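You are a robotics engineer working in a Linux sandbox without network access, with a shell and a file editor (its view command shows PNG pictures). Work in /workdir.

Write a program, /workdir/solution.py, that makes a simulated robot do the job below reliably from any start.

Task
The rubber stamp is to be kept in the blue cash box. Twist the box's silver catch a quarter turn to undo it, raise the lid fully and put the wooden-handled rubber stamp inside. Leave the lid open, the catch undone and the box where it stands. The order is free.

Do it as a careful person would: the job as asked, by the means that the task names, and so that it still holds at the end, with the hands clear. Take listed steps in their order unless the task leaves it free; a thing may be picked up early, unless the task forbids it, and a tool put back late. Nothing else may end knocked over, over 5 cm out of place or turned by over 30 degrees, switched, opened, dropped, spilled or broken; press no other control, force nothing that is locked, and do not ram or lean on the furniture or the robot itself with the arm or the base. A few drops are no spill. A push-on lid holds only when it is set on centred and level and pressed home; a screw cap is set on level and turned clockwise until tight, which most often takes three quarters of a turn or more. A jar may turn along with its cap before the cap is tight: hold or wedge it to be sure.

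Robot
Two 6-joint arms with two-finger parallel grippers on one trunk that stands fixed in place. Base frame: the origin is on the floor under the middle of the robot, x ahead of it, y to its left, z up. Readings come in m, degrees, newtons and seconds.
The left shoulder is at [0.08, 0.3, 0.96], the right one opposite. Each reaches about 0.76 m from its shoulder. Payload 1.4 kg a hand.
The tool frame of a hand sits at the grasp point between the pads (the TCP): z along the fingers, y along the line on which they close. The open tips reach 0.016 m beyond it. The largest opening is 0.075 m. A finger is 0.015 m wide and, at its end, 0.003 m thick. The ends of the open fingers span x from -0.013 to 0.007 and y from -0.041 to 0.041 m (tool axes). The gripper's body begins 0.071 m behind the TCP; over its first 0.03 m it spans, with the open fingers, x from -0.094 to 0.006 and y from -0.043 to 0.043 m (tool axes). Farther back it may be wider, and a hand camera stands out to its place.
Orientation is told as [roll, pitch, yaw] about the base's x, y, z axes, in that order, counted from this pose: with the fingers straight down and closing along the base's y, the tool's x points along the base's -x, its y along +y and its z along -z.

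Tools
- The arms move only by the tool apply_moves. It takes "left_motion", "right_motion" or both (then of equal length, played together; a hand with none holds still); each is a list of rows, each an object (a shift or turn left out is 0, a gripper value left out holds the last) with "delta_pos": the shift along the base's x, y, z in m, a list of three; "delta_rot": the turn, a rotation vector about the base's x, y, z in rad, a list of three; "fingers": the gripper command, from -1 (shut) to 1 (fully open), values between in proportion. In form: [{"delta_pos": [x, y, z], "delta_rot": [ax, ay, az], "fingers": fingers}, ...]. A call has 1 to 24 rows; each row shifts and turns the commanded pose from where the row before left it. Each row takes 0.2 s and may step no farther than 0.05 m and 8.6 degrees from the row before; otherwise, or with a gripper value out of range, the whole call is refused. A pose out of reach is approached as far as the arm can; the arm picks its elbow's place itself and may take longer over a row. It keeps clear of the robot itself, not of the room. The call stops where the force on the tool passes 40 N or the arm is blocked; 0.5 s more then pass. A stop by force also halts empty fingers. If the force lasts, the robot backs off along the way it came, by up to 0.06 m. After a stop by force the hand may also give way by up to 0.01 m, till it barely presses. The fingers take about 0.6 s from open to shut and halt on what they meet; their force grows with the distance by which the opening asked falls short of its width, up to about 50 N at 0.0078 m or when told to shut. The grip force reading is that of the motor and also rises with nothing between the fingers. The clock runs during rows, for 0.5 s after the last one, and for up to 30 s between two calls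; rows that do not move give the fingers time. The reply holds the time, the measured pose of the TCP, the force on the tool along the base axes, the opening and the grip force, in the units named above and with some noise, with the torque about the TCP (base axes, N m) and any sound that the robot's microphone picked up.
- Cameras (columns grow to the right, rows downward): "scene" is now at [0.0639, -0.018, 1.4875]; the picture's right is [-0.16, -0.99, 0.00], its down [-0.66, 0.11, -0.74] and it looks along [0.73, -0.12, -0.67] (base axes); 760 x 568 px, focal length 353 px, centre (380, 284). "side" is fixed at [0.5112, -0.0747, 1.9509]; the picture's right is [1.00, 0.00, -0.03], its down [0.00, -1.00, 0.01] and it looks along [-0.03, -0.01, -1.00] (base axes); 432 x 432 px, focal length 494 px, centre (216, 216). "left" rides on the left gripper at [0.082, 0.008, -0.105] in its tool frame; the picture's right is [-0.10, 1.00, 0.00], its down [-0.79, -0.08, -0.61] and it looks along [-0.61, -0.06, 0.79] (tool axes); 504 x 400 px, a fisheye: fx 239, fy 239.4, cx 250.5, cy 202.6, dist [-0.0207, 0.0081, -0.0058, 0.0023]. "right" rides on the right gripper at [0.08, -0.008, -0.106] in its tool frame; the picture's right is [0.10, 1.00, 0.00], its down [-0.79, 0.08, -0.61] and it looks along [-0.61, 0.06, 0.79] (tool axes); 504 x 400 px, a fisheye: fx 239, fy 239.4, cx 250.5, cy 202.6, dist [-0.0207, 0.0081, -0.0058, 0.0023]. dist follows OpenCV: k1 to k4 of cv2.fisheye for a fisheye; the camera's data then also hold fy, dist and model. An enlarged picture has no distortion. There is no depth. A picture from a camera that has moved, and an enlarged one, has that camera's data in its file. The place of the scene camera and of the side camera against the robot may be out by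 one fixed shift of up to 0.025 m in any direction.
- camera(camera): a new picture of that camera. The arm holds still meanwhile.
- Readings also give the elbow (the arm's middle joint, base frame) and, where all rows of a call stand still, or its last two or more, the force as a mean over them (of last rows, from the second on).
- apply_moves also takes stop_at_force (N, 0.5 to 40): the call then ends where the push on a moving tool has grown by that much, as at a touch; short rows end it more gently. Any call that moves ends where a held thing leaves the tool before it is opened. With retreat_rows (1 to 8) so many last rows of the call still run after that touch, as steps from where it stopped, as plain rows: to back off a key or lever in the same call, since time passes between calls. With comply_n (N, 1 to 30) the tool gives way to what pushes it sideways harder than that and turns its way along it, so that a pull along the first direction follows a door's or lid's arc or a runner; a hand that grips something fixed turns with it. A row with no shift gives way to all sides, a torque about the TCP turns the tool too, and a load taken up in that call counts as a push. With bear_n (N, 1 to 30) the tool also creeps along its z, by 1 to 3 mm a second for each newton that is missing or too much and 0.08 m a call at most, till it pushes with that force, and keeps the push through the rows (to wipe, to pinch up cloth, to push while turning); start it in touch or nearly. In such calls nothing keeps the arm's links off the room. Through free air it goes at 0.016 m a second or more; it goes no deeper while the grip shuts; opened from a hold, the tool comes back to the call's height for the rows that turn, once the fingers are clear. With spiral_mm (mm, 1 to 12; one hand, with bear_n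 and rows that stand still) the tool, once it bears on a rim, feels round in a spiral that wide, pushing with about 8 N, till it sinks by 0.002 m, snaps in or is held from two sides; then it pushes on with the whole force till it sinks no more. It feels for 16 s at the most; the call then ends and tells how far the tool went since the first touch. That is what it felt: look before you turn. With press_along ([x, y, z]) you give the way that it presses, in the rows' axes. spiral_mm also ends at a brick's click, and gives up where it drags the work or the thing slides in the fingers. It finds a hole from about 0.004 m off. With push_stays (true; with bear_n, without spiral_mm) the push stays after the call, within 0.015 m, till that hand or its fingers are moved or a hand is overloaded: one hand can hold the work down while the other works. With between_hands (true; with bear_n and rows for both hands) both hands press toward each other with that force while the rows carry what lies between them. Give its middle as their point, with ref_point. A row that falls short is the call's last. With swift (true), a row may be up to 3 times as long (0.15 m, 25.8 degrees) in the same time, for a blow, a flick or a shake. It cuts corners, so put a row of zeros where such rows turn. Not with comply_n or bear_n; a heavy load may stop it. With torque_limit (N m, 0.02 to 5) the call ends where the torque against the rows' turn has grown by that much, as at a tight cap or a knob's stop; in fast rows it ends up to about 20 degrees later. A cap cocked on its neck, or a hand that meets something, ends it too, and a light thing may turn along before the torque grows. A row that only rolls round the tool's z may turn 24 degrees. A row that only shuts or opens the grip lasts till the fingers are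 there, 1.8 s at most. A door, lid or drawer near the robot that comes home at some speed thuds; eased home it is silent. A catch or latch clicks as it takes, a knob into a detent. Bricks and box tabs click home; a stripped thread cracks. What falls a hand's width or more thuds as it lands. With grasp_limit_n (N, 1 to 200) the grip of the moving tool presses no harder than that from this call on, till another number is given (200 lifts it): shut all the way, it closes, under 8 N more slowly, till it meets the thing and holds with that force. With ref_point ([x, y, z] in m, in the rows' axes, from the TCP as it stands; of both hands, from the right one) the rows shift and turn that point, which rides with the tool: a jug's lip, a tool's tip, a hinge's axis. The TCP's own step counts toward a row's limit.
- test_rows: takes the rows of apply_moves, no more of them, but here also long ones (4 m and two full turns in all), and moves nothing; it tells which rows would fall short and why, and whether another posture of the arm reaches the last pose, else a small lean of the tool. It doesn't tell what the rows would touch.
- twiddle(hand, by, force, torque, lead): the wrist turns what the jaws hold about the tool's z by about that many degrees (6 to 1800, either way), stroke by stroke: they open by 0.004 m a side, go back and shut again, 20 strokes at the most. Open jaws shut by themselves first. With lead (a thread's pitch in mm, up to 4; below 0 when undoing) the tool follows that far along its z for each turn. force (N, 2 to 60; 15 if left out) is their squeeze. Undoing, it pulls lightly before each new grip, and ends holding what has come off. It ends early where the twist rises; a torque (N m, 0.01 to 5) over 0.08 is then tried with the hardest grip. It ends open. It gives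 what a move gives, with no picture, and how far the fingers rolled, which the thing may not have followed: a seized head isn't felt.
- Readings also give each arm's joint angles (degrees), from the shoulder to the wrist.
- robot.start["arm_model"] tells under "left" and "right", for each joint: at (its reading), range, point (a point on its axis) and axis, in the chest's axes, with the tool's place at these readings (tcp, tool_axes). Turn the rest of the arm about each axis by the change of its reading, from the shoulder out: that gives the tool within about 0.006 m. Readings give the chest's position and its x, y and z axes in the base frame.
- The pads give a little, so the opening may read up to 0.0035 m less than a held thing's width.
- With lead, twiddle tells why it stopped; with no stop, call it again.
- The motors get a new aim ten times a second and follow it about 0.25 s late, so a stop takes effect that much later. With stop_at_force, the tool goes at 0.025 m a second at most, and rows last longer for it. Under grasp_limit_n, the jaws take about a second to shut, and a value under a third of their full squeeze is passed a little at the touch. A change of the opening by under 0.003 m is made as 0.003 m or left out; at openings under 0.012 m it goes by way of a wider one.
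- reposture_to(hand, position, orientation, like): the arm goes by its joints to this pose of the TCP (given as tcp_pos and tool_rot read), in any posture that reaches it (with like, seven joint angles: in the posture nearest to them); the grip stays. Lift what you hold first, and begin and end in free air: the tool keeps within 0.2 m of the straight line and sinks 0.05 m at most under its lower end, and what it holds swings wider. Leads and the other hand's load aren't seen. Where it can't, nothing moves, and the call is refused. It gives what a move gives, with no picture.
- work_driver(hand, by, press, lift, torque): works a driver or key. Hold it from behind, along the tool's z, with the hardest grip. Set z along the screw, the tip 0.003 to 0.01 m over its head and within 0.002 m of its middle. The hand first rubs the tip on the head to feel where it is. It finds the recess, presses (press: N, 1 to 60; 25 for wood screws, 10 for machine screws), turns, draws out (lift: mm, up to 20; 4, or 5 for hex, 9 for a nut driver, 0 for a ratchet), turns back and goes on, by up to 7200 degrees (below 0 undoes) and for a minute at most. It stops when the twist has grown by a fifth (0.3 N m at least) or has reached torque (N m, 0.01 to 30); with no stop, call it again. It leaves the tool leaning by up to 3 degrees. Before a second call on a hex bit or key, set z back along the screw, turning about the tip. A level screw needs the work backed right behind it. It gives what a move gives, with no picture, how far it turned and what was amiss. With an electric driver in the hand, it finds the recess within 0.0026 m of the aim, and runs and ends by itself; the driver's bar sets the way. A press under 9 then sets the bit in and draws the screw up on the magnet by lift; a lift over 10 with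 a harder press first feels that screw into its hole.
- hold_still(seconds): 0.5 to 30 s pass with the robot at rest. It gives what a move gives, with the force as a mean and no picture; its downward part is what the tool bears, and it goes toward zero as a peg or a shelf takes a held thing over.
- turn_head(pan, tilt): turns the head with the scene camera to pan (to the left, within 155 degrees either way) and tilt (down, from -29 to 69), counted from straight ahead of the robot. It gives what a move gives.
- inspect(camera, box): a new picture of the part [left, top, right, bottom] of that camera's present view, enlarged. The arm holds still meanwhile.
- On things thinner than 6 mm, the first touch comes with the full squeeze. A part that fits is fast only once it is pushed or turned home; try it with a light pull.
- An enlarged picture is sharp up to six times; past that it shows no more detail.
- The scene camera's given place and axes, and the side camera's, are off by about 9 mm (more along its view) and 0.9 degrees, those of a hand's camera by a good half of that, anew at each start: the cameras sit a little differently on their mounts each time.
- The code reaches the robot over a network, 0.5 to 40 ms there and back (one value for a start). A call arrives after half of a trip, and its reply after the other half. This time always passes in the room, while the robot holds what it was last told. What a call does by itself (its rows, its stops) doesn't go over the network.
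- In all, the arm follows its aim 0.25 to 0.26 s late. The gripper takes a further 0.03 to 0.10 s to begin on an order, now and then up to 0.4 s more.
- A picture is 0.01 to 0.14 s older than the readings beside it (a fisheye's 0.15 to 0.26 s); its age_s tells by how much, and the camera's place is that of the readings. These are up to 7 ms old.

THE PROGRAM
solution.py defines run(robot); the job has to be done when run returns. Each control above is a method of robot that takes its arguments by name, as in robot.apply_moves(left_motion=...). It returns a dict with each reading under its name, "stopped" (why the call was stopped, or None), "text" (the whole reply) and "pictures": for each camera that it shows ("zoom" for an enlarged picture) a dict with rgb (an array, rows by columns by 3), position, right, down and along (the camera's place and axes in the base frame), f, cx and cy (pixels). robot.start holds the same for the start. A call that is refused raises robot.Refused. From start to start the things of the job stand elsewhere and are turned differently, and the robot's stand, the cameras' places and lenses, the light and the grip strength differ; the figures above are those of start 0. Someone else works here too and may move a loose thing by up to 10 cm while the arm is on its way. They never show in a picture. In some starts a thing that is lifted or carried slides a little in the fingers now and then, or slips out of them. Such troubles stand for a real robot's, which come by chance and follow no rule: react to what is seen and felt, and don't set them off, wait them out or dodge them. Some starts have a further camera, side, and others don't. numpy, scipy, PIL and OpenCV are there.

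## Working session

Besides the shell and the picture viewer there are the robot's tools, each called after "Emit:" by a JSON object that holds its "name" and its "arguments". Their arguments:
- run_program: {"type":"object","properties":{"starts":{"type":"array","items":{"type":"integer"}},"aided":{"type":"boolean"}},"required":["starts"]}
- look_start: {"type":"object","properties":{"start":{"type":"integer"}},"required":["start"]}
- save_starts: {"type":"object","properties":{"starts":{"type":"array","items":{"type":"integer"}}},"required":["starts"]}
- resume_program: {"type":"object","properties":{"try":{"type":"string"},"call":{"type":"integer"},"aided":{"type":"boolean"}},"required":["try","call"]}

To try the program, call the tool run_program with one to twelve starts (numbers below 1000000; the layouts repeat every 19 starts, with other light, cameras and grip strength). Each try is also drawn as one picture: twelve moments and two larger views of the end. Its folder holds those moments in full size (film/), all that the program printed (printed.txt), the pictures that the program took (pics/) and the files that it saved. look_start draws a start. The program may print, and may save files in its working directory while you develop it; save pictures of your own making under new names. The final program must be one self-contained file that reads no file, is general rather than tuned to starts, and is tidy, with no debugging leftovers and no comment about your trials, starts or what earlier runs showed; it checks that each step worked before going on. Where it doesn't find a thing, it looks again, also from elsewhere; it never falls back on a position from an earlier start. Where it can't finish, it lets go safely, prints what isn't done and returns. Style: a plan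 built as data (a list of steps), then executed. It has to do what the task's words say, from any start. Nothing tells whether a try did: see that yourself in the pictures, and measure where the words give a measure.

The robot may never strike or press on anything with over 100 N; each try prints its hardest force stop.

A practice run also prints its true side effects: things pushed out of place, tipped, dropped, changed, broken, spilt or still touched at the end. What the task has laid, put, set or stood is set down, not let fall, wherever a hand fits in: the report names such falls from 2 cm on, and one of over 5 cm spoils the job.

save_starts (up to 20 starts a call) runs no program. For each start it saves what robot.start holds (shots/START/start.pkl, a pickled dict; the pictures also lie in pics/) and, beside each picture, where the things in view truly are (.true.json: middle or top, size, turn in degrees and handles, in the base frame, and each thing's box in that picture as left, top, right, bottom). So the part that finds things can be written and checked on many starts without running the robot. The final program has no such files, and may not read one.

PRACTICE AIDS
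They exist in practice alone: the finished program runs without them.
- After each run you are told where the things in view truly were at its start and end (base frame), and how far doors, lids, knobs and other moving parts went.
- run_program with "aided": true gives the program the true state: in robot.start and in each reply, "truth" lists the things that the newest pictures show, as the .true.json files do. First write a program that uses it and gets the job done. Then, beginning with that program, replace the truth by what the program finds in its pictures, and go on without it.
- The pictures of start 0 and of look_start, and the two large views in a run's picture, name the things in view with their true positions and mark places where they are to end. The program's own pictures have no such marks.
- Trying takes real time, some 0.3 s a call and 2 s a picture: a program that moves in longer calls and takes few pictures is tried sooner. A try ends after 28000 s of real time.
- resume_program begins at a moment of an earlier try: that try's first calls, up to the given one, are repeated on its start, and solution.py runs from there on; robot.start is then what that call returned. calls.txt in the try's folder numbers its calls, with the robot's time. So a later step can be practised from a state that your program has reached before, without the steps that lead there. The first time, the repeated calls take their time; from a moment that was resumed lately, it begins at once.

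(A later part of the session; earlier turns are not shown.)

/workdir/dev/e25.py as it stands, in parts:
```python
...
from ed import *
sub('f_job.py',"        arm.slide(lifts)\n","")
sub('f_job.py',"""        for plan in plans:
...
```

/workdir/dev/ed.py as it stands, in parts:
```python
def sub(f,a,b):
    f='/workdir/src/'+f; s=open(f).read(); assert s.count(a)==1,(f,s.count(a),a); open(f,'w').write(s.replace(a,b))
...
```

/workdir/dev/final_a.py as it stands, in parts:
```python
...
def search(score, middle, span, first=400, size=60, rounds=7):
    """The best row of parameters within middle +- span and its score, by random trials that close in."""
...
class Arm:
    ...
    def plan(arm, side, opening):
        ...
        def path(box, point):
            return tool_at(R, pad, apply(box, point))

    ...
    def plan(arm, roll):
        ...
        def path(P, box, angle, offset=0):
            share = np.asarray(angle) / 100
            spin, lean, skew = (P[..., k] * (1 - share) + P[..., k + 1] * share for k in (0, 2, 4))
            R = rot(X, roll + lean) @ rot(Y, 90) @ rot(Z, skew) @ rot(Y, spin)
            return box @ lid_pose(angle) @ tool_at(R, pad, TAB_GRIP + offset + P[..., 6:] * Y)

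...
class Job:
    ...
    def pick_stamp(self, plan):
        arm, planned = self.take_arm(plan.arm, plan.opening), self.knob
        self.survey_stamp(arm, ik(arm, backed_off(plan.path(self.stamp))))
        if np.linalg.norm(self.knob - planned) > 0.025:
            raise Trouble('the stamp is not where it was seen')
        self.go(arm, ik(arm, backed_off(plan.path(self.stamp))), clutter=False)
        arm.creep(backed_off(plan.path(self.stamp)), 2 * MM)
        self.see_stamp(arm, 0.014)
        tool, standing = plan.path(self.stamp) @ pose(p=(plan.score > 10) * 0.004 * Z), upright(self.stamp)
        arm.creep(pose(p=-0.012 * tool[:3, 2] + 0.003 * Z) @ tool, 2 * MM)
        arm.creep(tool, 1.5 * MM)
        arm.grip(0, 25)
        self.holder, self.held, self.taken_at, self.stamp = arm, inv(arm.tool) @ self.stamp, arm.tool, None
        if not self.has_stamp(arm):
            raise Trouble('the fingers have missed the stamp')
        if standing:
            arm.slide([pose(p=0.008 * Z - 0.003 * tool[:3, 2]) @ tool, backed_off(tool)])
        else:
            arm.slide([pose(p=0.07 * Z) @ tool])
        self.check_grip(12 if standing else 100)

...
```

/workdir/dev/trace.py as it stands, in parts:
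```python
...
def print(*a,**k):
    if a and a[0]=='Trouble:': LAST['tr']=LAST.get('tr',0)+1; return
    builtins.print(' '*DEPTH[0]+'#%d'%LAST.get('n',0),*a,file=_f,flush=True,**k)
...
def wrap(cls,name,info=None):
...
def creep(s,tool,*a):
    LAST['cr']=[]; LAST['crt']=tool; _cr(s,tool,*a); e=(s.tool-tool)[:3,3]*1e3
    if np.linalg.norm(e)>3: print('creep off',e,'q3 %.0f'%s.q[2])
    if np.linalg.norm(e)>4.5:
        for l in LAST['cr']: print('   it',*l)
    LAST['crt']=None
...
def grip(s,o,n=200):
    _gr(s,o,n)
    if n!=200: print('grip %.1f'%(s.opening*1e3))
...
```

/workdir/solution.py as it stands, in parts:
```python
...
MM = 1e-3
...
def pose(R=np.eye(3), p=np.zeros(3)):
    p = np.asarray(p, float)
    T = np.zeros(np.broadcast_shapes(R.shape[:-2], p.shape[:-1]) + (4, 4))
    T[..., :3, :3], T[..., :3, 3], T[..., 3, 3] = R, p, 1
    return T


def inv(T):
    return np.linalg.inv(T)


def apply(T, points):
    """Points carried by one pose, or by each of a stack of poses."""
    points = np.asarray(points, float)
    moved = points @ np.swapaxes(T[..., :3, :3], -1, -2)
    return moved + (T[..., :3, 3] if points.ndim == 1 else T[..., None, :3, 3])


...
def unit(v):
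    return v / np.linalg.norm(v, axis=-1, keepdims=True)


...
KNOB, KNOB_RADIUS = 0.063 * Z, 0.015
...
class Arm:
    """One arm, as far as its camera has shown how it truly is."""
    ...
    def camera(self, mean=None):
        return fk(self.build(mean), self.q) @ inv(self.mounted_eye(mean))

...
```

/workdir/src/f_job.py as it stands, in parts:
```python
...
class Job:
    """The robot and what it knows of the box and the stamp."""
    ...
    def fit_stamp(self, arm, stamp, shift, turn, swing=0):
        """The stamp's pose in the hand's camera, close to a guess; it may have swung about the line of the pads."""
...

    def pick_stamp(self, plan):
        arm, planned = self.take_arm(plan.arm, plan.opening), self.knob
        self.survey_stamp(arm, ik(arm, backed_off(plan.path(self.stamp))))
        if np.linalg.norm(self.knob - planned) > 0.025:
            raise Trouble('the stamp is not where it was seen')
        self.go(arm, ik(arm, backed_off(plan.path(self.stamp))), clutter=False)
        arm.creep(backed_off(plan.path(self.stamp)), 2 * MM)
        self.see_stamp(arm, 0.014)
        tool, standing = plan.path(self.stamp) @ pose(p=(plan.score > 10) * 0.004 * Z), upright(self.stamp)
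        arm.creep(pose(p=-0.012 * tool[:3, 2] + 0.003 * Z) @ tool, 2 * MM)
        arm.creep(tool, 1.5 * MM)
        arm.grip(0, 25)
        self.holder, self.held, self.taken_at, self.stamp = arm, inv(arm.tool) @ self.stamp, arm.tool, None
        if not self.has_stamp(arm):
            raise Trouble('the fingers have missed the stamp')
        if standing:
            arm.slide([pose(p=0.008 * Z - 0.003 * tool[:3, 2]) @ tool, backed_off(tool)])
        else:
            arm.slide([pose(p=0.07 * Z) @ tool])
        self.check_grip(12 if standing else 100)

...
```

```bash
cd /workdir; cat src/d_arm.py
```

```text
# ---------------------------------------------------------------- what is known

# Each joint's reading has a fixed offset, and some play and sag that change as the arm moves (degrees).
# Each camera is off its given place by a shift and a turn (m, rad).
OFFSET, PLAY = np.array([0.6, 0.3, 0.4, 3, 1.8, 1.8]), np.array([0.15, 0.2, 0.3, 0.3, 0.4, 0.3])
MOUNT, HEAD = np.array([0.0035, 0.0035, 0.0065, 0.008, 0.008, 0.008]), np.repeat([0.016, 0.013], 3)
SPREADS = {'left offset': OFFSET, 'left play': PLAY, 'left mount': MOUNT,
           'right offset': OFFSET, 'right play': PLAY, 'right mount': MOUNT,
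           'head': HEAD, 'box': np.zeros(3), 'home': np.zeros(3)}
SLOT_ENDS = np.cumsum([len(spread) for spread in SPREADS.values()])
SLOTS = {name: slice(end - len(SPREADS[name]), end) for name, end in zip(SPREADS, SLOT_ENDS)}


class Belief:
    """A Kalman filter over the errors of the joints' readings and of the cameras' places.

    It also holds the x, y and yaw of the box and of its home, the place where it stood before it was touched.
    """

    def __init__(self):
        self.cov = np.diag(np.concatenate(list(SPREADS.values())) ** 2)
        self.mean = np.zeros(len(self.cov))

    def part(self, slot, mean=None):
        return (self.mean if mean is None else mean)[SLOTS[slot]]

    def place(self, slot, mean=None):
        return stand(*self.part(slot, mean), TABLE_Z)

    def loosen(self, slot, spread):
        self.cov[SLOTS[slot], SLOTS[slot]] += np.diag(np.square(spread))

    def fade(self, slot, keep):
        """Keeps only a share of what has been learnt of one kind of error."""
        for values in (self.mean, self.cov, self.cov.T):
            values[SLOTS[slot]] *= keep
        self.loosen(slot, SPREADS[slot] * np.sqrt(1 - keep ** 2))

    def move(self, slot, place, spread=(0, 0, 0)):
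        self.mean[SLOTS[slot]] = place[0, 3], place[1, 3], yaw_of(place)
        self.loosen(slot, spread)

    def mark_home(self):
        for values in (self.mean, self.cov, self.cov.T):
            values[SLOTS['home']] = values[SLOTS['box']]

    def slopes(self, predict):
        now = predict(self.mean)
        return np.stack([(predict(self.mean + 1e-5 * e) - now) / 1e-5 for e in np.eye(len(self.mean))], 1)

    def take_in(self, predict, seen, noise):
        """Takes in a measurement that predict gives for a state of the filter. False if it is too unlikely."""
        H, surprise = self.slopes(predict), seen - predict(self.mean)
        weights = inv(H @ self.cov @ H.T + noise ** 2 * np.eye(len(H)))
        if surprise @ weights @ surprise > 40:
            return False
        gain = self.cov @ H.T @ weights
        self.mean += gain @ surprise
        self.cov -= gain @ H @ self.cov
        return True

    def see_box(self, view, camera, lid):
        """Fits the box's edges in a picture, or is False. camera gives its pose for a state of the filter."""
        M = inv(camera(self.mean)) @ self.place('box')
        H = self.slopes(lambda mean: difference(inv(camera(mean)) @ self.place('box', mean), M))
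        root = np.linalg.cholesky(H @ self.cov @ H.T + np.diag(np.repeat([0.5 * MM, 0.003], 3) ** 2))
        u, cov, share = fit_edges(view, lambda u: twist(root @ u, M[:3, 3]) @ M, np.ones(6), box_edges(M, lid))
        if share < 0.7:
            return False
        gain = self.cov @ H.T @ inv(root).T
        self.mean += gain @ u
        self.cov -= gain @ (np.eye(6) - cov) @ gain.T
        return True


# ---------------------------------------------------------------- moving the arms

FRICTION_LAG = np.array([0.17, 0.55, 0.4, 0.25, 0.3, 0.22])
STIFFNESS = np.array([90, 90, 90, 20, 20, 15.])
MOST_LEAD = 0.058
TIP_ZOOM = [160, 130, 350, 280]


def rows_needed(arm, path, pace):
    """How many rows of apply_moves each small step of a path of joint angles takes, at pace degrees a row."""
    tools = fk(arm, path)
    shift = np.linalg.norm(np.diff(tools[:, :3, 3], axis=0), axis=1)
    turn = np.linalg.norm(np.diff(tools[:, :3, :3], axis=0), axis=(1, 2)) / np.sqrt(2)
    return np.max([np.abs(np.diff(path, axis=0)).max(1) / pace, shift / 0.046, np.degrees(turn) / 8], 0)


def drive(paths, pace=6.5):
    """Leads one arm or both through rows of joint angles, by at most pace degrees a row."""
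    arms = list(paths)
    qs = [np.array([nearest_angles(arm.nominal, arm.aim) for arm in arms])]
    for goals in zip(*paths.values()):
        goals = np.array([arm.command(q) for arm, q in zip(arms, goals)])
        rows = max(8 * rows_needed(arm.nominal, np.linspace(qs[-1][k], goals[k], 9), pace).max()
                   for k, arm in enumerate(arms))
        qs += list(np.linspace(qs[-1], goals, 2 + int(rows))[1:])
    for first in range(1, len(qs), 24):
        motions = {}
        for k, arm in enumerate(arms):
            aims = [arm.aim] + [fk(arm.nominal, q[k]) for q in qs[first:first + 24]]
            steps = [difference(after, before).tolist() for before, after in zip(aims, aims[1:])]
            motions[arm.hand + '_motion'] = [{'delta_pos': step[:3], 'delta_rot': step[3:]} for step in steps]
            arm.aim = aims[-1]
        reply = arms[0].robot.apply_moves(**motions)
        cut_short = reply['stopped'] or ('a pose was out of reach' if 'out of reach' in reply['text'] else None)
        for arm in arms:
            arm.take(reply)
            arm.settled = False
            if cut_short:
                arm.aim, arm.aim_known = arm.read_pose, False
        if cut_short:
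            raise Trouble(cut_short)


class Arm:
    """One arm, as far as its camera has shown how it truly is."""

    def __init__(self, robot, hand, belief):
        self.robot, self.hand, self.belief, self.nominal = robot, hand, belief, Build(SHOULDER[hand], np.zeros(6))
        self.take(robot.start)
        self.first_q, self.aim = self.q, self.read_pose
        self.aim_known, self.calibrated, self.settled = False, False, True
        self.lag = np.array([-FRICTION_LAG, FRICTION_LAG])
        self.lens = View(robot.start['pictures'][hand])
        self.given_eye = inv(self.lens.pose) @ self.read_pose

    def take(self, reply):
        R = Rotation.from_euler('xyz', reply[self.hand + '_tool_rot'], degrees=True).as_matrix() @ rot(Y, 180)
        self.read_pose = pose(R, reply[self.hand + '_tcp_pos'])
        self.q = ik(self.nominal, self.read_pose)
        self.q[2] = max(self.q[2], Q_LOW[2])
        self.opening = reply[self.hand + '_opening']

    def build(self, mean=None):
        """The arm in a state of the filter. In its first posture the fingertips lie where they are read."""
        offset, play = (self.belief.part(self.hand + kind, mean) for kind in (' offset', ' play'))
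        read, true = fk(self.nominal, np.array([self.first_q, self.first_q + offset]))[:, :3, 3]
        return Build(self.nominal.shoulder + read - true, offset + play)

    def mounted_eye(self, mean=None):
        """The tool's pose in the frame of the hand's camera."""
        return twist(self.belief.part(self.hand + ' mount', mean), np.zeros(3)) @ self.given_eye

    def camera(self, mean=None):
        return fk(self.build(mean), self.q) @ inv(self.mounted_eye(mean))

    shoulder = property(lambda self: self.build().shoulder)
    error = property(lambda self: self.build().error)
    tool = property(lambda self: fk(self, self.q))
    eye = property(mounted_eye)

    def command(self, q):
        """The nearest joint angles that can be asked for. Too straight an elbow is bent, with the tool kept in line."""
        return nearest_angles(self.nominal, fk(self.nominal, q)) if q[2] < STEADY_ELBOW else np.clip(q, Q_LOW, Q_HIGH)

    def anchor(self):
        """In free air, sets the commanded pose outright if it is not known."""
        if not self.aim_known:
            angles = Rotation.from_matrix(self.aim[:3, :3] @ rot(Y, 180)).as_euler('xyz', degrees=True)
            position = self.aim[:3, 3].tolist()
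            self.take(self.robot.reposture_to(hand=self.hand, position=position, orientation=angles.tolist()))
            self.aim_known = True

    def travel(self, path):
        """A move through free air, after which the joints' lag and play are no longer as well known."""
        self.belief.fade(self.hand + ' play', np.exp(-np.abs(path[-1] - self.q).max() / 80))
        self.lag = np.array([-FRICTION_LAG, FRICTION_LAG]) + self.lag.mean(0) / 2
        drive({self: path})

    def leads(self, tools, forces=None, pad=TIP_Z * Z):
        """Commands for tool poses: ahead of each joint by its lag, and by its give under a force at the point pad."""
        path, last = [], self.q
        for k, tool in enumerate(tools):
            q = nearest_angles(self, tool)
            up = ramp(q - last, -0.12, 0.12)
            path.append(q + (1 - up) * self.lag[0] + up * self.lag[1])
            if forces is not None:
                J = jacobian(self, q)
                give = np.degrees(np.degrees(np.r_[forces[k], np.cross(tool[:3, :3] @ pad, forces[k])] @ J) / STIFFNESS)
                lead = path[-1] - q + give
                path[-1] = q + lead / max(np.linalg.norm(J[:3] @ lead) / MOST_LEAD, 1)
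            last = q
        return path

    def slide(self, tools, forces=None, pad=TIP_Z * Z, pace=1.5):
        drive({self: self.leads(tools, forces, pad)}, pace)

    def creep(self, tool, within=MM):
        """A short, exact move in free air. It learns how far each joint trails its command, going down and going up."""
        goal, weights = nearest_angles(self, tool), np.repeat([1, 0.15], 3)
        tool, J = fk(self, goal), weights[:, None] * jacobian(self, goal)
        for patience in np.linspace(0, 3 * MM, 6):
            up = ramp(goal - self.q, -0.12, 0.12)
            self.slide([tool])
            miss = weights * difference(tool, self.tool)
            short = np.linalg.solve(J.T @ J + (0.5 * MM) ** 2 * np.eye(6), J.T @ miss)
            lag = np.clip(self.lag + 0.7 * np.array([1 - up, up]) * short, -2, 2)
            self.lag = np.array([np.minimum(lag[0], lag.mean(0)), np.maximum(lag[1], lag.mean(0))])
            if np.linalg.norm(self.tool[:3, 3] - tool[:3, 3]) < within + patience:
                break

    def grip(self, opening, newtons=200):
        rows = [{'fingers': 2 * min(opening / FULL_OPENING, 1) - 1}]
        self.take(self.robot.apply_moves(**{self.hand + '_motion': rows}, grasp_limit_n=newtons))

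    def hide_hand(self, view):
        view.hidden[:] = 0
        for part in np.split(finger_points(self.opening), 2) + [surface(block(-100, 8, -60, 60, -90, -62), 0.02)]:
            view.hide(apply(self.eye, part), 5)
        return view

    def settle(self):
        if not self.settled:
            self.take(self.robot.hold_still(seconds=0.5))
            self.settled = True

    def view(self, zoom=None):
        """A picture from the hand. It is older than the readings, so the arm first has to come to rest."""
        self.settle()
        return self.hide_hand(take_picture(self.robot, self.hand, zoom))

    def calibrate(self):
        """Finds from the open fingertips how the camera sits on the hand."""
        view = self.view(TIP_ZOOM)
        seen = find_fingertips(view)
        if seen is None:
            return
        tips = np.array([[5 * MM, side * (self.opening / 2 + 2.3 * MM), TIP_Z] for side in (-1, 1)])
        self.calibrated = self.belief.take_in(lambda mean: view.project(apply(self.mounted_eye(mean), tips)).ravel(),
                                              seen.ravel(), 0.7)
```

```bash
cd /workdir; cp -r src dev/src_039; grep -n "STEADY_ELBOW\|^Q_LOW\|^Q_HIGH" src/*.py; grep -n "def joint_room" -A12 src/*.py; grep -n "def nearest_angles" -A25 src/a_kin.py; cat dev/ed.py
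```

```text
src/a_kin.py:103:Q_LOW, Q_HIGH = np.array([-148, -88, 18, -88, -88, -118.]), np.array([148, 118, 175, 88, 88, 118.])
src/a_kin.py:104:STRAIGHT_ELBOW, STEADY_ELBOW = np.degrees(np.arctan2(FOREARM[2], FOREARM[0])), 26
src/a_kin.py:154:    q = np.clip(ik(arm, T, STEADY_ELBOW), Q_LOW, Q_HIGH)
src/a_kin.py:155:    q[2] = max(q[2], STEADY_ELBOW)
src/d_arm.py:160:        return nearest_angles(self.nominal, fk(self.nominal, q)) if q[2] < STEADY_ELBOW else np.clip(q, Q_LOW, Q_HIGH)
src/a_kin.py:164:def joint_room(q):
src/a_kin.py-165-    """Degrees to the nearest joint limit."""
src/a_kin.py-166-    return np.minimum(q - Q_LOW, Q_HIGH - q).min(-1)
152:def nearest_angles(arm, T):
153-    """The allowed joint angles that come closest to a tool pose, with the elbow bent enough to hold still."""
154-    q = np.clip(ik(arm, T, STEADY_ELBOW), Q_LOW, Q_HIGH)
155-    q[2] = max(q[2], STEADY_ELBOW)
156-    return q
157-
158-
159-def jacobian(arm, q):
160-    """The tool's shift and turn for each degree of each joint."""
161-    return np.stack([difference(moved, fk(arm, q)) / 0.01 for moved in fk(arm, q + 0.01 * np.eye(6))], 1)
162-
163-
164-def joint_room(q):
165-    """Degrees to the nearest joint limit."""
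166-    return np.minimum(q - Q_LOW, Q_HIGH - q).min(-1)
def sub(f,a,b):
    f='/workdir/src/'+f; s=open(f).read(); assert s.count(a)==1,(f,s.count(a),a); open(f,'w').write(s.replace(a,b))
def cut(f,a,z,b):
    """replace from the start of a up to (not including) z"""
    f='/workdir/src/'+f; s=open(f).read(); assert s.count(a)==1,(f,s.count(a),a); i=s.index(a); j=s.index(z,i+1) if z else len(s); open(f,'w').write(s[:i]+b+s[j:])
```

```bash
cd /workdir/dev; python3 - <<'E'
from ed import *
sub('f_job.py','''    def pick_stamp(self, plan):
''','''    def knob_shift(self, arm):
        """How far the knob stands from where it is expected, seen from right before it. Its depth counts for less."""
        M = self.fit_stamp(arm, self.stamp, 0.012, 12)
        if M is None:
            return pose()
        ray, shift = unit(arm.camera()[:3, :3] @ apply(M, KNOB)), apply(arm.camera() @ M, KNOB) - self.knob
        return pose(p=np.clip(shift - 0.5 * ray * (ray @ shift), -0.01, 0.01))

    def pick_stamp(self, plan):
''')
sub('f_job.py','''        arm.creep(tool, 1.5 * MM)
        arm.grip(0, 25)
        self.holder, self.held, self.taken_at, self.stamp = arm, inv(arm.tool) @ self.stamp, arm.tool, None
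''','''        shift = self.knob_shift(arm) if standing else pose()
        tool = shift @ tool
        arm.creep(tool, 1.5 * MM)
        arm.grip(0, 25)
        self.holder, self.held, self.taken_at, self.stamp = arm, inv(arm.tool) @ shift @ self.stamp, arm.tool, None
''')
E
cp trace.py trace2.py; cat >> trace2.py <<'E'
wrap(Job,'knob_shift',lambda s,r,a:'%.2f tool-frame %s'%(LAST['fit'],a.tool[:3,:3].T@r[:3,3]*1e3))
_hs=Job.has_stamp
def has_stamp(arm):
    r=_hs(arm); j=JOB[0]
    if LAST.pop('closed',0) and j.holder is not None:
        M=j.fit_stamp(arm,arm.tool@j.held,0.012,12,12)
        print('CLOSED believed',apply(j.held,KNOB)*1e3,'seen',None if M is None else apply(inv(arm.eye)@M,KNOB)*1e3,'%.2f q3 %.0f'%(LAST['fit'],arm.q[2]))
    return r
Job.has_stamp=staticmethod(has_stamp)
_g2=Arm.grip
def grip2(s,o,n=200):
    _g2(s,o,n); LAST['closed']=n==25
Arm.grip=grip2
E
grep -n "grip(.*25)" ../src/*.py; ./build.sh 2000 trace2.py; python3 -c "import ast;ast.parse(open('/workdir/solution.py').read())"
```

```text
../src/f_job.py:622:        arm.grip(0, 25)
```

Emit:
{"name": "run_program", "arguments": {"starts": [581697,861635,85641,4011,779797], "aided": true}}

```text
start 581697: the program ran to its end; ended at 447 s after 262 calls; force stops 0; side effects: none; picture: runs/040_start581697/film.png
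truly, at the start (base frame, m): cash box catch middle [0.685, 0.111, 0.937], turned to 0.0 degrees (shut 0.0, open 90.0); cash box lid middle [0.594, 0.095, 0.976], turned to -0.0 degrees (shut 0.0, open 105.0); rubber stamp middle [0.624, -0.15, 0.939], turned 19.0 degrees; cash box middle [0.591, 0.091, 0.927], turned -167.0 degrees; stock card middle [0.52, 0.49, 0.9], turned -90.0 degrees; microfibre cloth middle [0.651, -0.429, 0.903], its own corners [[0.481, -0.595, 0.903], [0.805, -0.597, 0.904], [0.813, -0.274, 0.903], [0.49, -0.272, 0.905]], 100% lying open; top side drawer unit drawer middle [0.662, 0.3, 0.773], slid to 0.0 (shut 0.0, open 0.475); ink pad middle [0.71, 0.4, 0.908], turned 0.0 degrees; side cupboard door middle [0.465, -0.302, 0.485], turned to 0.0 degrees (shut 0.0, open 108.0); second side drawer unit drawer middle [0.662, 0.3, 0.619], slid to 0.0 (shut 0.0, open 0.475)
truly, at the end (base frame, m): cash box catch middle [0.679, 0.103, 0.927], turned to 90.0 degrees (shut 0.0, open 90.0); cash box lid middle [0.455, 0.066, 1.038], turned to 105.0 degrees (shut 0.0, open 105.0); rubber stamp middle [0.605, 0.012, 0.943], turned 73.0 degrees; cash box middle [0.583, 0.09, 0.927], turned -168.0 degrees; stock card middle [0.52, 0.49, 0.9], turned -90.0 degrees; microfibre cloth middle [0.651, -0.429, 0.903], its own corners [[0.481, -0.595, 0.903], [0.805, -0.597, 0.904], [0.813, -0.274, 0.903], [0.49, -0.272, 0.905]], 100% lying open; ink pad middle [0.71, 0.4, 0.908], turned 0.0 degrees
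truly, parts that move: cash box catch turns from 0 (shut) to 90 (open) degrees: 0 at the start, 0 to 90 on the way, 90 at the end; cash box lid turns from 0 (shut) to 105 (open) degrees: -0 at the start, -0 to 105 on the way, 105 at the end; top side drawer unit drawer slides from 0 (shut) to 475 (open) mm: 0 at the start, 0 to 0 on the way, 0 at the end; side cupboard door turns from 0 (shut) to 108 (open) degrees: 0 at the start, 0 to 0 on the way, 0 at the end; second side drawer unit drawer slides from 0 (shut) to 475 (open) mm: 0 at the start, 0 to 0 on the way, 0 at the end; spray bottle trigger turns from 0 (shut) to 20 (open) degrees: -0 at the start, -0 to -0 on the way, -0 at the end; stapler arm turns from 0 (shut) to 9 (open) degrees: -0 at the start, -0 to -0 on the way, -0 at the end

start 861635: the program ran to its end; ended at 400 s after 246 calls; force stops 0; side effects: none; picture: runs/040_start861635/film.png
truly, at the start (base frame, m): cash box catch middle [0.769, 0.175, 0.937], turned to 0.0 degrees (shut 0.0, open 90.0); cash box lid middle [0.706, 0.107, 0.976], turned to -0.0 degrees (shut 0.0, open 105.0); rubber stamp middle [0.591, -0.117, 0.939], turned -76.0 degrees; cash box middle [0.706, 0.102, 0.927], turned -129.0 degrees; stock card middle [0.57, 0.44, 0.9], turned -90.0 degrees; top side drawer unit drawer middle [0.712, 0.25, 0.773], slid to 0.0 (shut 0.0, open 0.475); microfibre cloth middle [0.701, -0.479, 0.903], its own corners [[0.531, -0.645, 0.903], [0.855, -0.647, 0.904], [0.863, -0.324, 0.903], [0.54, -0.322, 0.905]], 100% lying open; ink pad middle [0.76, 0.35, 0.908], turned 0.0 degrees; coin middle [0.78, -0.14, 0.901], turned 60.0 degrees; side cupboard door middle [0.515, -0.352, 0.485], turned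 to 0.0 degrees (shut 0.0, open 108.0); second side drawer unit drawer middle [0.712, 0.25, 0.619], slid to 0.0 (shut 0.0, open 0.475); coin middle [0.78, -0.1, 0.901], turned 30.0 degrees
truly, at the end (base frame, m): cash box catch middle [0.773, 0.175, 0.927], turned to 90.0 degrees (shut 0.0, open 90.0); cash box lid middle [0.621, 0.006, 1.038], turned to 105.0 degrees (shut 0.0, open 105.0); rubber stamp middle [0.654, 0.132, 0.943], turned -84.0 degrees; cash box middle [0.706, 0.105, 0.927], turned -129.0 degrees; stock card middle [0.57, 0.44, 0.9], turned -90.0 degrees; microfibre cloth middle [0.701, -0.479, 0.903], its own corners [[0.531, -0.645, 0.903], [0.855, -0.647, 0.904], [0.863, -0.324, 0.903], [0.54, -0.322, 0.905]], 100% lying open
truly, parts that move: cash box catch turns from 0 (shut) to 90 (open) degrees: 0 at the start, 0 to 90 on the way, 90 at the end; cash box lid turns from 0 (shut) to 105 (open) degrees: -0 at the start, -0 to 105 on the way, 105 at the end; top side drawer unit drawer slides from 0 (shut) to 475 (open) mm: 0 at the start, 0 to 0 on the way, 0 at the end; side cupboard door turns from 0 (shut) to 108 (open) degrees: 0 at the start, 0 to 0 on the way, 0 at the end; second side drawer unit drawer slides from 0 (shut) to 475 (open) mm: 0 at the start, 0 to 0 on the way, 0 at the end; stapler arm turns from 0 (shut) to 9 (open) degrees: -0 at the start, -0 to -0 on the way, -0 at the end

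start 85641: the program ran to its end; ended at 341 s after 218 calls; force stops 0; side effects: none; picture: runs/040_start85641/film.png
truly, at the start (base frame, m): cash box catch middle [0.568, 0.047, 0.937], turned to 0.0 degrees (shut 0.0, open 90.0); cash box lid middle [0.565, -0.045, 0.976], turned to -0.0 degrees (shut 0.0, open 105.0); rubber stamp middle [0.782, -0.091, 0.939], turned -41.0 degrees; cash box middle [0.568, -0.049, 0.927], turned -89.0 degrees; stock card middle [0.57, 0.34, 0.9], turned -90.0 degrees; top side drawer unit drawer middle [0.712, 0.15, 0.773], slid to 0.0 (shut 0.0, open 0.475); ink pad middle [0.76, 0.25, 0.908], turned 0.0 degrees; coin middle [0.78, -0.24, 0.901], turned 60.0 degrees; coin middle [0.78, -0.2, 0.901], turned 30.0 degrees; coin middle [0.78, -0.16, 0.901], turned 0.0 degrees; microfibre cloth middle [0.701, -0.579, 0.903], its own corners [[0.531, -0.745, 0.903], [0.855, -0.747, 0.904], [0.863, -0.424, 0.903], [0.54, -0.422, 0.905]], 100% lying open; second side drawer unit drawer middle [0.712, 0.15, 0.619], slid to 0.0 (shut 0.0, open 0.475); side cupboard door middle [0.515, -0.452, 0.485], turned to 0.0 degrees (shut 0.0, open 108.0)
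truly, at the end (base frame, m): cash box catch middle [0.561, 0.043, 0.927], turned to 90.0 degrees (shut 0.0, open 90.0); cash box lid middle [0.578, -0.183, 1.038], turned to 105.0 degrees (shut 0.0, open 105.0); rubber stamp middle [0.548, -0.058, 0.943], turned -58.0 degrees; cash box middle [0.565, -0.053, 0.927], turned -83.0 degrees; stock card middle [0.57, 0.34, 0.9], turned -90.0 degrees; microfibre cloth middle [0.701, -0.579, 0.903], its own corners [[0.531, -0.745, 0.903], [0.855, -0.747, 0.904], [0.863, -0.424, 0.903], [0.54, -0.422, 0.905]], 100% lying open
truly, parts that move: cash box catch turns from 0 (shut) to 90 (open) degrees: 0 at the start, 0 to 90 on the way, 90 at the end; cash box lid turns from 0 (shut) to 105 (open) degrees: -0 at the start, -0 to 105 on the way, 105 at the end; top side drawer unit drawer slides from 0 (shut) to 475 (open) mm: 0 at the start, 0 to 0 on the way, 0 at the end; second side drawer unit drawer slides from 0 (shut) to 475 (open) mm: 0 at the start, 0 to 0 on the way, 0 at the end; side cupboard door turns from 0 (shut) to 108 (open) degrees: 0 at the start, 0 to 0 on the way, 0 at the end; stapler arm turns from 0 (shut) to 9 (open) degrees: -0 at the start, -0 to -0 on the way, -0 at the end

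start 4011: the program ran to its end; ended at 418 s after 249 calls; force stops 0; side effects: none; picture: runs/040_start4011/film.png
truly, at the start (base frame, m): cash box catch middle [0.687, 0.049, 0.937], turned to 0.0 degrees (shut 0.0, open 90.0); cash box lid middle [0.595, 0.063, 0.976], turned to -0.0 degrees (shut 0.0, open 105.0); rubber stamp middle [0.803, -0.102, 0.939], turned -62.0 degrees; cash box middle [0.591, 0.061, 0.927], turned 174.0 degrees; stock card middle [0.57, 0.34, 0.9], turned -90.0 degrees; top side drawer unit drawer middle [0.712, 0.15, 0.773], slid to 0.0 (shut 0.0, open 0.475); ink pad middle [0.76, 0.25, 0.908], turned 0.0 degrees; coin middle [0.78, -0.24, 0.901], turned 60.0 degrees; coin middle [0.78, -0.2, 0.901], turned 30.0 degrees; coin middle [0.78, -0.16, 0.901], turned 0.0 degrees; microfibre cloth middle [0.701, -0.579, 0.903], its own corners [[0.531, -0.745, 0.903], [0.855, -0.747, 0.904], [0.863, -0.424, 0.903], [0.54, -0.422, 0.905]], 100% lying open; second side drawer unit drawer middle [0.712, 0.15, 0.619], slid to 0.0 (shut 0.0, open 0.475); side cupboard door middle [0.515, -0.452, 0.485], turned to 0.0 degrees (shut 0.0, open 108.0)
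truly, at the end (base frame, m): cash box catch middle [0.701, 0.036, 0.927], turned to 90.0 degrees (shut 0.0, open 90.0); cash box lid middle [0.478, 0.077, 1.038], turned to 105.0 degrees (shut 0.0, open 105.0); rubber stamp middle [0.597, 0.023, 0.943], turned -25.0 degrees; cash box middle [0.607, 0.056, 0.927], turned 172.0 degrees; stock card middle [0.57, 0.34, 0.9], turned -90.0 degrees
truly, parts that move: cash box catch turns from 0 (shut) to 90 (open) degrees: 0 at the start, 0 to 90 on the way, 90 at the end; cash box lid turns from 0 (shut) to 105 (open) degrees: -0 at the start, -0 to 105 on the way, 105 at the end; top side drawer unit drawer slides from 0 (shut) to 475 (open) mm: 0 at the start, 0 to 0 on the way, 0 at the end; second side drawer unit drawer slides from 0 (shut) to 475 (open) mm: 0 at the start, 0 to 0 on the way, 0 at the end; side cupboard door turns from 0 (shut) to 108 (open) degrees: 0 at the start, 0 to 0 on the way, 0 at the end; stapler arm turns from 0 (shut) to 9 (open) degrees: -0 at the start, -0 to -0 on the way, -0 at the end

start 779797: the program ran to its end; ended at 460 s after 267 calls; force stops 0; side effects: none; picture: runs/040_start779797/film.png
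truly, at the start (base frame, m): cash box catch middle [0.684, -0.145, 0.937], turned to 0.0 degrees (shut 0.0, open 90.0); cash box lid middle [0.592, -0.133, 0.976], turned to -0.0 degrees (shut 0.0, open 105.0); rubber stamp middle [0.634, -0.344, 0.939], turned 121.0 degrees; cash box middle [0.588, -0.135, 0.927], turned 175.0 degrees; stock card middle [0.57, 0.29, 0.9], turned -90.0 degrees; ink pad middle [0.76, 0.2, 0.908], turned 0.0 degrees; top side drawer unit drawer middle [0.712, 0.1, 0.773], slid to 0.0 (shut 0.0, open 0.475)
truly, at the end (base frame, m): cash box catch middle [0.686, -0.152, 0.928], turned to 86.7 degrees (shut 0.0, open 90.0); cash box lid middle [0.461, -0.126, 1.038], turned to 105.0 degrees (shut 0.0, open 105.0); rubber stamp middle [0.583, -0.183, 0.943], turned -168.0 degrees; cash box middle [0.591, -0.138, 0.927], turned 176.0 degrees; stock card middle [0.57, 0.29, 0.9], turned -90.0 degrees
truly, parts that move: cash box catch turns from 0 (shut) to 90 (open) degrees: 0 at the start, 0 to 87.6 on the way, 86.7 at the end; cash box lid turns from 0 (shut) to 105 (open) degrees: -0 at the start, -0 to 105 on the way, 105 at the end; top side drawer unit drawer slides from 0 (shut) to 475 (open) mm: 0 at the start, 0 to 0 on the way, 0 at the end; spray bottle trigger turns from 0 (shut) to 20 (open) degrees: -0 at the start, -0 to -0 on the way, -0 at the end; stapler arm turns from 0 (shut) to 9 (open) degrees: -0 at the start, -0 to -0 on the way, -0 at the end; second side drawer unit drawer slides from 0 (shut) to 475 (open) mm: 0 at the start, 0 to 0 on the way, 0 at the end
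```

```bash
cd /workdir/runs; for d in 040*; do echo == $d; grep -h "knob_shift\|CLOSED\|check_grip\|pick_stamp\|!\|STOPPED\|creep off" $d/log.txt | sed 's/  */ /g; s/\[ /[/g; s/T\[.*//' | cut -c1-120; done
```

```text
== 040_start4011
 #41 knob_shift 0.80 tool-frame [-0.4 3.0 4.8] 
 #42 creep off [-3.1 -0.5 0.2] q3 27
 #45 CLOSED believed [1.9 4.7 6.4] seen [-1.7 -0.4 6.5] 0.82 q3 25
 #48 check_grip 0.83 knob [-1.4 -1.7 3.8] up 0.99 op 34.3 
 #48 pick_stamp right score 5.0 lean [11.1 -51.4] op 34.3 
 #53 check_grip 0.76 knob [-3.6 0.6 9.7] up 0.96 op 34.2 
 #222 knob_shift 0.79 tool-frame [-0.8 0.5 2.9] 
 #227 CLOSED believed [-1.1 2.1 0.3] seen [-4.2 -0.3 4.4] 0.83 q3 44
 #230 check_grip 0.80 knob [-4.2 0.4 4.5] up 1.00 op 30.3 
 #230 pick_stamp right score 13.9 lean [35.0 0.1] op 30.3 
 #236 check_grip 0.86 knob [-4.4 0.0 11.4] up 0.99 op 29.9 
== 040_start581697
 #38 knob_shift 0.83 tool-frame [1.6 0.4 3.4] 
 #42 CLOSED believed [1.1 -2.4 4.5] seen [1.1 0.3 8.5] 0.87 q3 105
 #45 check_grip 0.76 knob [-0.7 0.4 11.0] up 0.99 op 31.9 
 #45 pick_stamp right score 9.2 lean [18.0 40.0] op 31.9 
 #50 check_grip 0.84 knob [-0.3 0.2 12.0] up 1.00 op 31.8 
#160 swivel ! the box is not where it was seen
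 #204 knob_shift 0.70 tool-frame [1.2 0.2 1.8] 
 #209 CLOSED believed [-1.7 1.8 0.3] seen [-0.6 -2.6 1.1] 0.73 q3 31
 #210 STOPPED stopped in row 15 (right hand): the held thing left the tool; the comm
 #210 pick_stamp ! stopped in row 15 (right hand): the held thing left the tool; the commanded pose is now the measured 
 #234 knob_shift 0.77 tool-frame [-1.0 -0.5 0.8] 
 #241 CLOSED believed [-4.5 0.9 -0.8] seen [-5.4 0.1 0.6] 0.80 q3 27
 #244 check_grip 0.84 knob [-6.1 0.0 1.4] up 1.00 op 30.1 
 #244 pick_stamp right score 13.5 lean [27.9 -5.4] op 30.1 
 #250 check_grip 0.80 knob [-6.7 1.9 10.8] up 0.99 op 30.1 
== 040_start779797
 #40 knob_shift 0.82 tool-frame [-0.8 -0.7 -0.2] 
 #46 CLOSED believed [-2.6 0.3 5.1] seen [-1.9 1.5 4.3] 0.80 q3 104
 #49 check_grip 0.81 knob [-1.4 1.2 5.2] up 0.99 op 33.1 
 #49 pick_stamp right score 9.2 lean [18.0 40.0] op 33.1 
 #53 creep off [-3.3 1.8 0.4] q3 24
 #55 check_grip 0.74 knob [-2.2 0.9 7.2] up 0.99 op 32.8 
 #201 knob_shift 0.74 tool-frame [-0.9 1.0 2.0] 
 #205 CLOSED believed [1.0 3.3 5.3] seen [0.5 -0.4 10.8] 0.83 q3 37
 #208 check_grip 0.74 knob [0.6 0.4 15.3] up 0.99 op 32.0 
 #208 pick_stamp right score 9.1 lean [17.8 -42.4] op 32.0 
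 #213 check_grip 0.84 knob [-0.8 1.9 19.4] up 0.96 op 32.0 
 #239 knob_shift 0.77 tool-frame [0.8 -0.2 1.2] 
 #246 CLOSED believed [-3.0 0.4 0.6] seen [-3.2 -0.1 1.7] 0.80 q3 30
 #249 check_grip 0.66 knob [-6.6 -1.5 5.8] up 0.94 op 30.2 
 #249 pick_stamp right score 13.8 lean [32.6 0.1] op 30.2 
 #256 check_grip 0.86 knob [-5.6 0.5 10.7] up 0.99 op 30.2 
== 040_start85641
 #67 knob_shift 0.85 tool-frame [-0.3 -1.1 1.6] 
 #69 creep off [-4.9 -2.1 -2.9] q3 27
 #72 CLOSED believed [0.1 1.7 7.7] seen [-6.8 -0.0 12.5] 0.88 q3 26
 #75 check_grip 0.55 knob [-5.9 -4.4 9.7] up 0.99 op 30.4 
 #75 pick_stamp right score 9.9 lean [19.3 -39.2] op 30.4 
 #81 check_grip 0.89 knob [-6.8 1.4 15.7] up 0.96 op 30.2 
 #190 knob_shift 0.71 tool-frame [-0.6 -0.8 0.7] 
 #197 CLOSED believed [4.2 0.3 3.0] seen [1.8 1.0 6.4] 0.73 q3 39
 #200 check_grip 0.81 knob [1.0 0.2 5.7] up 1.00 op 30.1 
 #200 pick_stamp right score 13.9 lean [40.7 1.9] op 30.1 
 #205 creep off [-1.8 0.5 -3.0] q3 68
 #207 check_grip 0.90 knob [-2.2 0.7 8.8] up 1.00 op 30.1 
== 040_start861635
 #178 knob_shift 0.72 tool-frame [-1.9 -0.4 2.8] 
 #182 CLOSED believed [0.0 0.6 0.8] seen [0.2 0.1 2.5] 0.73 q3 88
 #185 check_grip 0.79 knob [-0.1 0.3 2.7] up 1.00 op 30.2 
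 #185 pick_stamp right score 14.0 lean [40.0 0.0] op 30.2 
 #189 check_grip 0.82 knob [8.8 -0.4 4.2] up 1.00 op 30.0 
 #217 knob_shift 0.73 tool-frame [0.3 1.2 -1.9] 
 #222 CLOSED believed [-0.5 0.3 0.2] seen [0.9 -0.0 0.7] 0.84 q3 61
 #225 check_grip 0.77 knob [-0.1 -0.5 6.6] up 1.00 op 30.2 
 #225 pick_stamp left score 13.2 lean [35.1 0.1] op 30.2 
 #232 creep off [-0.2 -0.6 -3.0] q3 29
 #234 check_grip 0.83 knob [-2.6 -0.4 10.2] up 0.99 op 30.0 
```

```bash
cd /workdir/dev; python3 - <<'E'
from ed import *
sub('f_job.py','(plan.score > 10) * 0.004 * Z','(plan.score > 8) * 0.004 * Z')
E
cat ../src/[a-y]_*.py > ../solution.py; cp ../solution.py final_b.py; diff final_a.py final_b.py; awk 'length>120' ../solution.py | wc -l; python3 -c "import sys; sys.path.insert(0,'/workdir'); import solution"; python3 - <<'E'
import random,glob,re
used={int(re.search(r'start(\d+)',d).group(1)) for d in glob.glob('/workdir/runs/*start*')}
random.seed(4141)
def pick(L):
    for _ in range(100):
        s=19*random.randrange(100,52000)+L
        if s not in used: used.add(s); return s
print([pick(L) for L in (0,6,7,9,11,13,14,15,17)])
print([pick(L) for L in (1,2,3,4,5,8,10,12,16,18)])
E
```

```text
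1903a1904,1911
>     def knob_shift(self, arm):
>         """How far the knob stands from where it is expected, seen from right before it. Its depth counts for less."""
>         M = self.fit_stamp(arm, self.stamp, 0.012, 12)
>         if M is None:
>             return pose()
>         ray, shift = unit(arm.camera()[:3, :3] @ apply(M, KNOB)), apply(arm.camera() @ M, KNOB) - self.knob
>         return pose(p=np.clip(shift - 0.5 * ray * (ray @ shift), -0.01, 0.01))
> 
1912c1920
<         tool, standing = plan.path(self.stamp) @ pose(p=(plan.score > 10) * 0.004 * Z), upright(self.stamp)
---
>         tool, standing = plan.path(self.stamp) @ pose(p=(plan.score > 8) * 0.004 * Z), upright(self.stamp)
1913a1922,1923
>         shift = self.knob_shift(arm) if standing else pose()
>         tool = shift @ tool
1916c1926
<         self.holder, self.held, self.taken_at, self.stamp = arm, inv(arm.tool) @ self.stamp, arm.tool, None
---
>         self.holder, self.held, self.taken_at, self.stamp = arm, inv(arm.tool) @ shift @ self.stamp, arm.tool, None
0
[206986, 171234, 442384, 871216, 511491, 450047, 346327, 781390, 645257]
[313178, 440631, 37813, 24628, 936363, 722559, 75668, 241483, 977490, 280477]
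```

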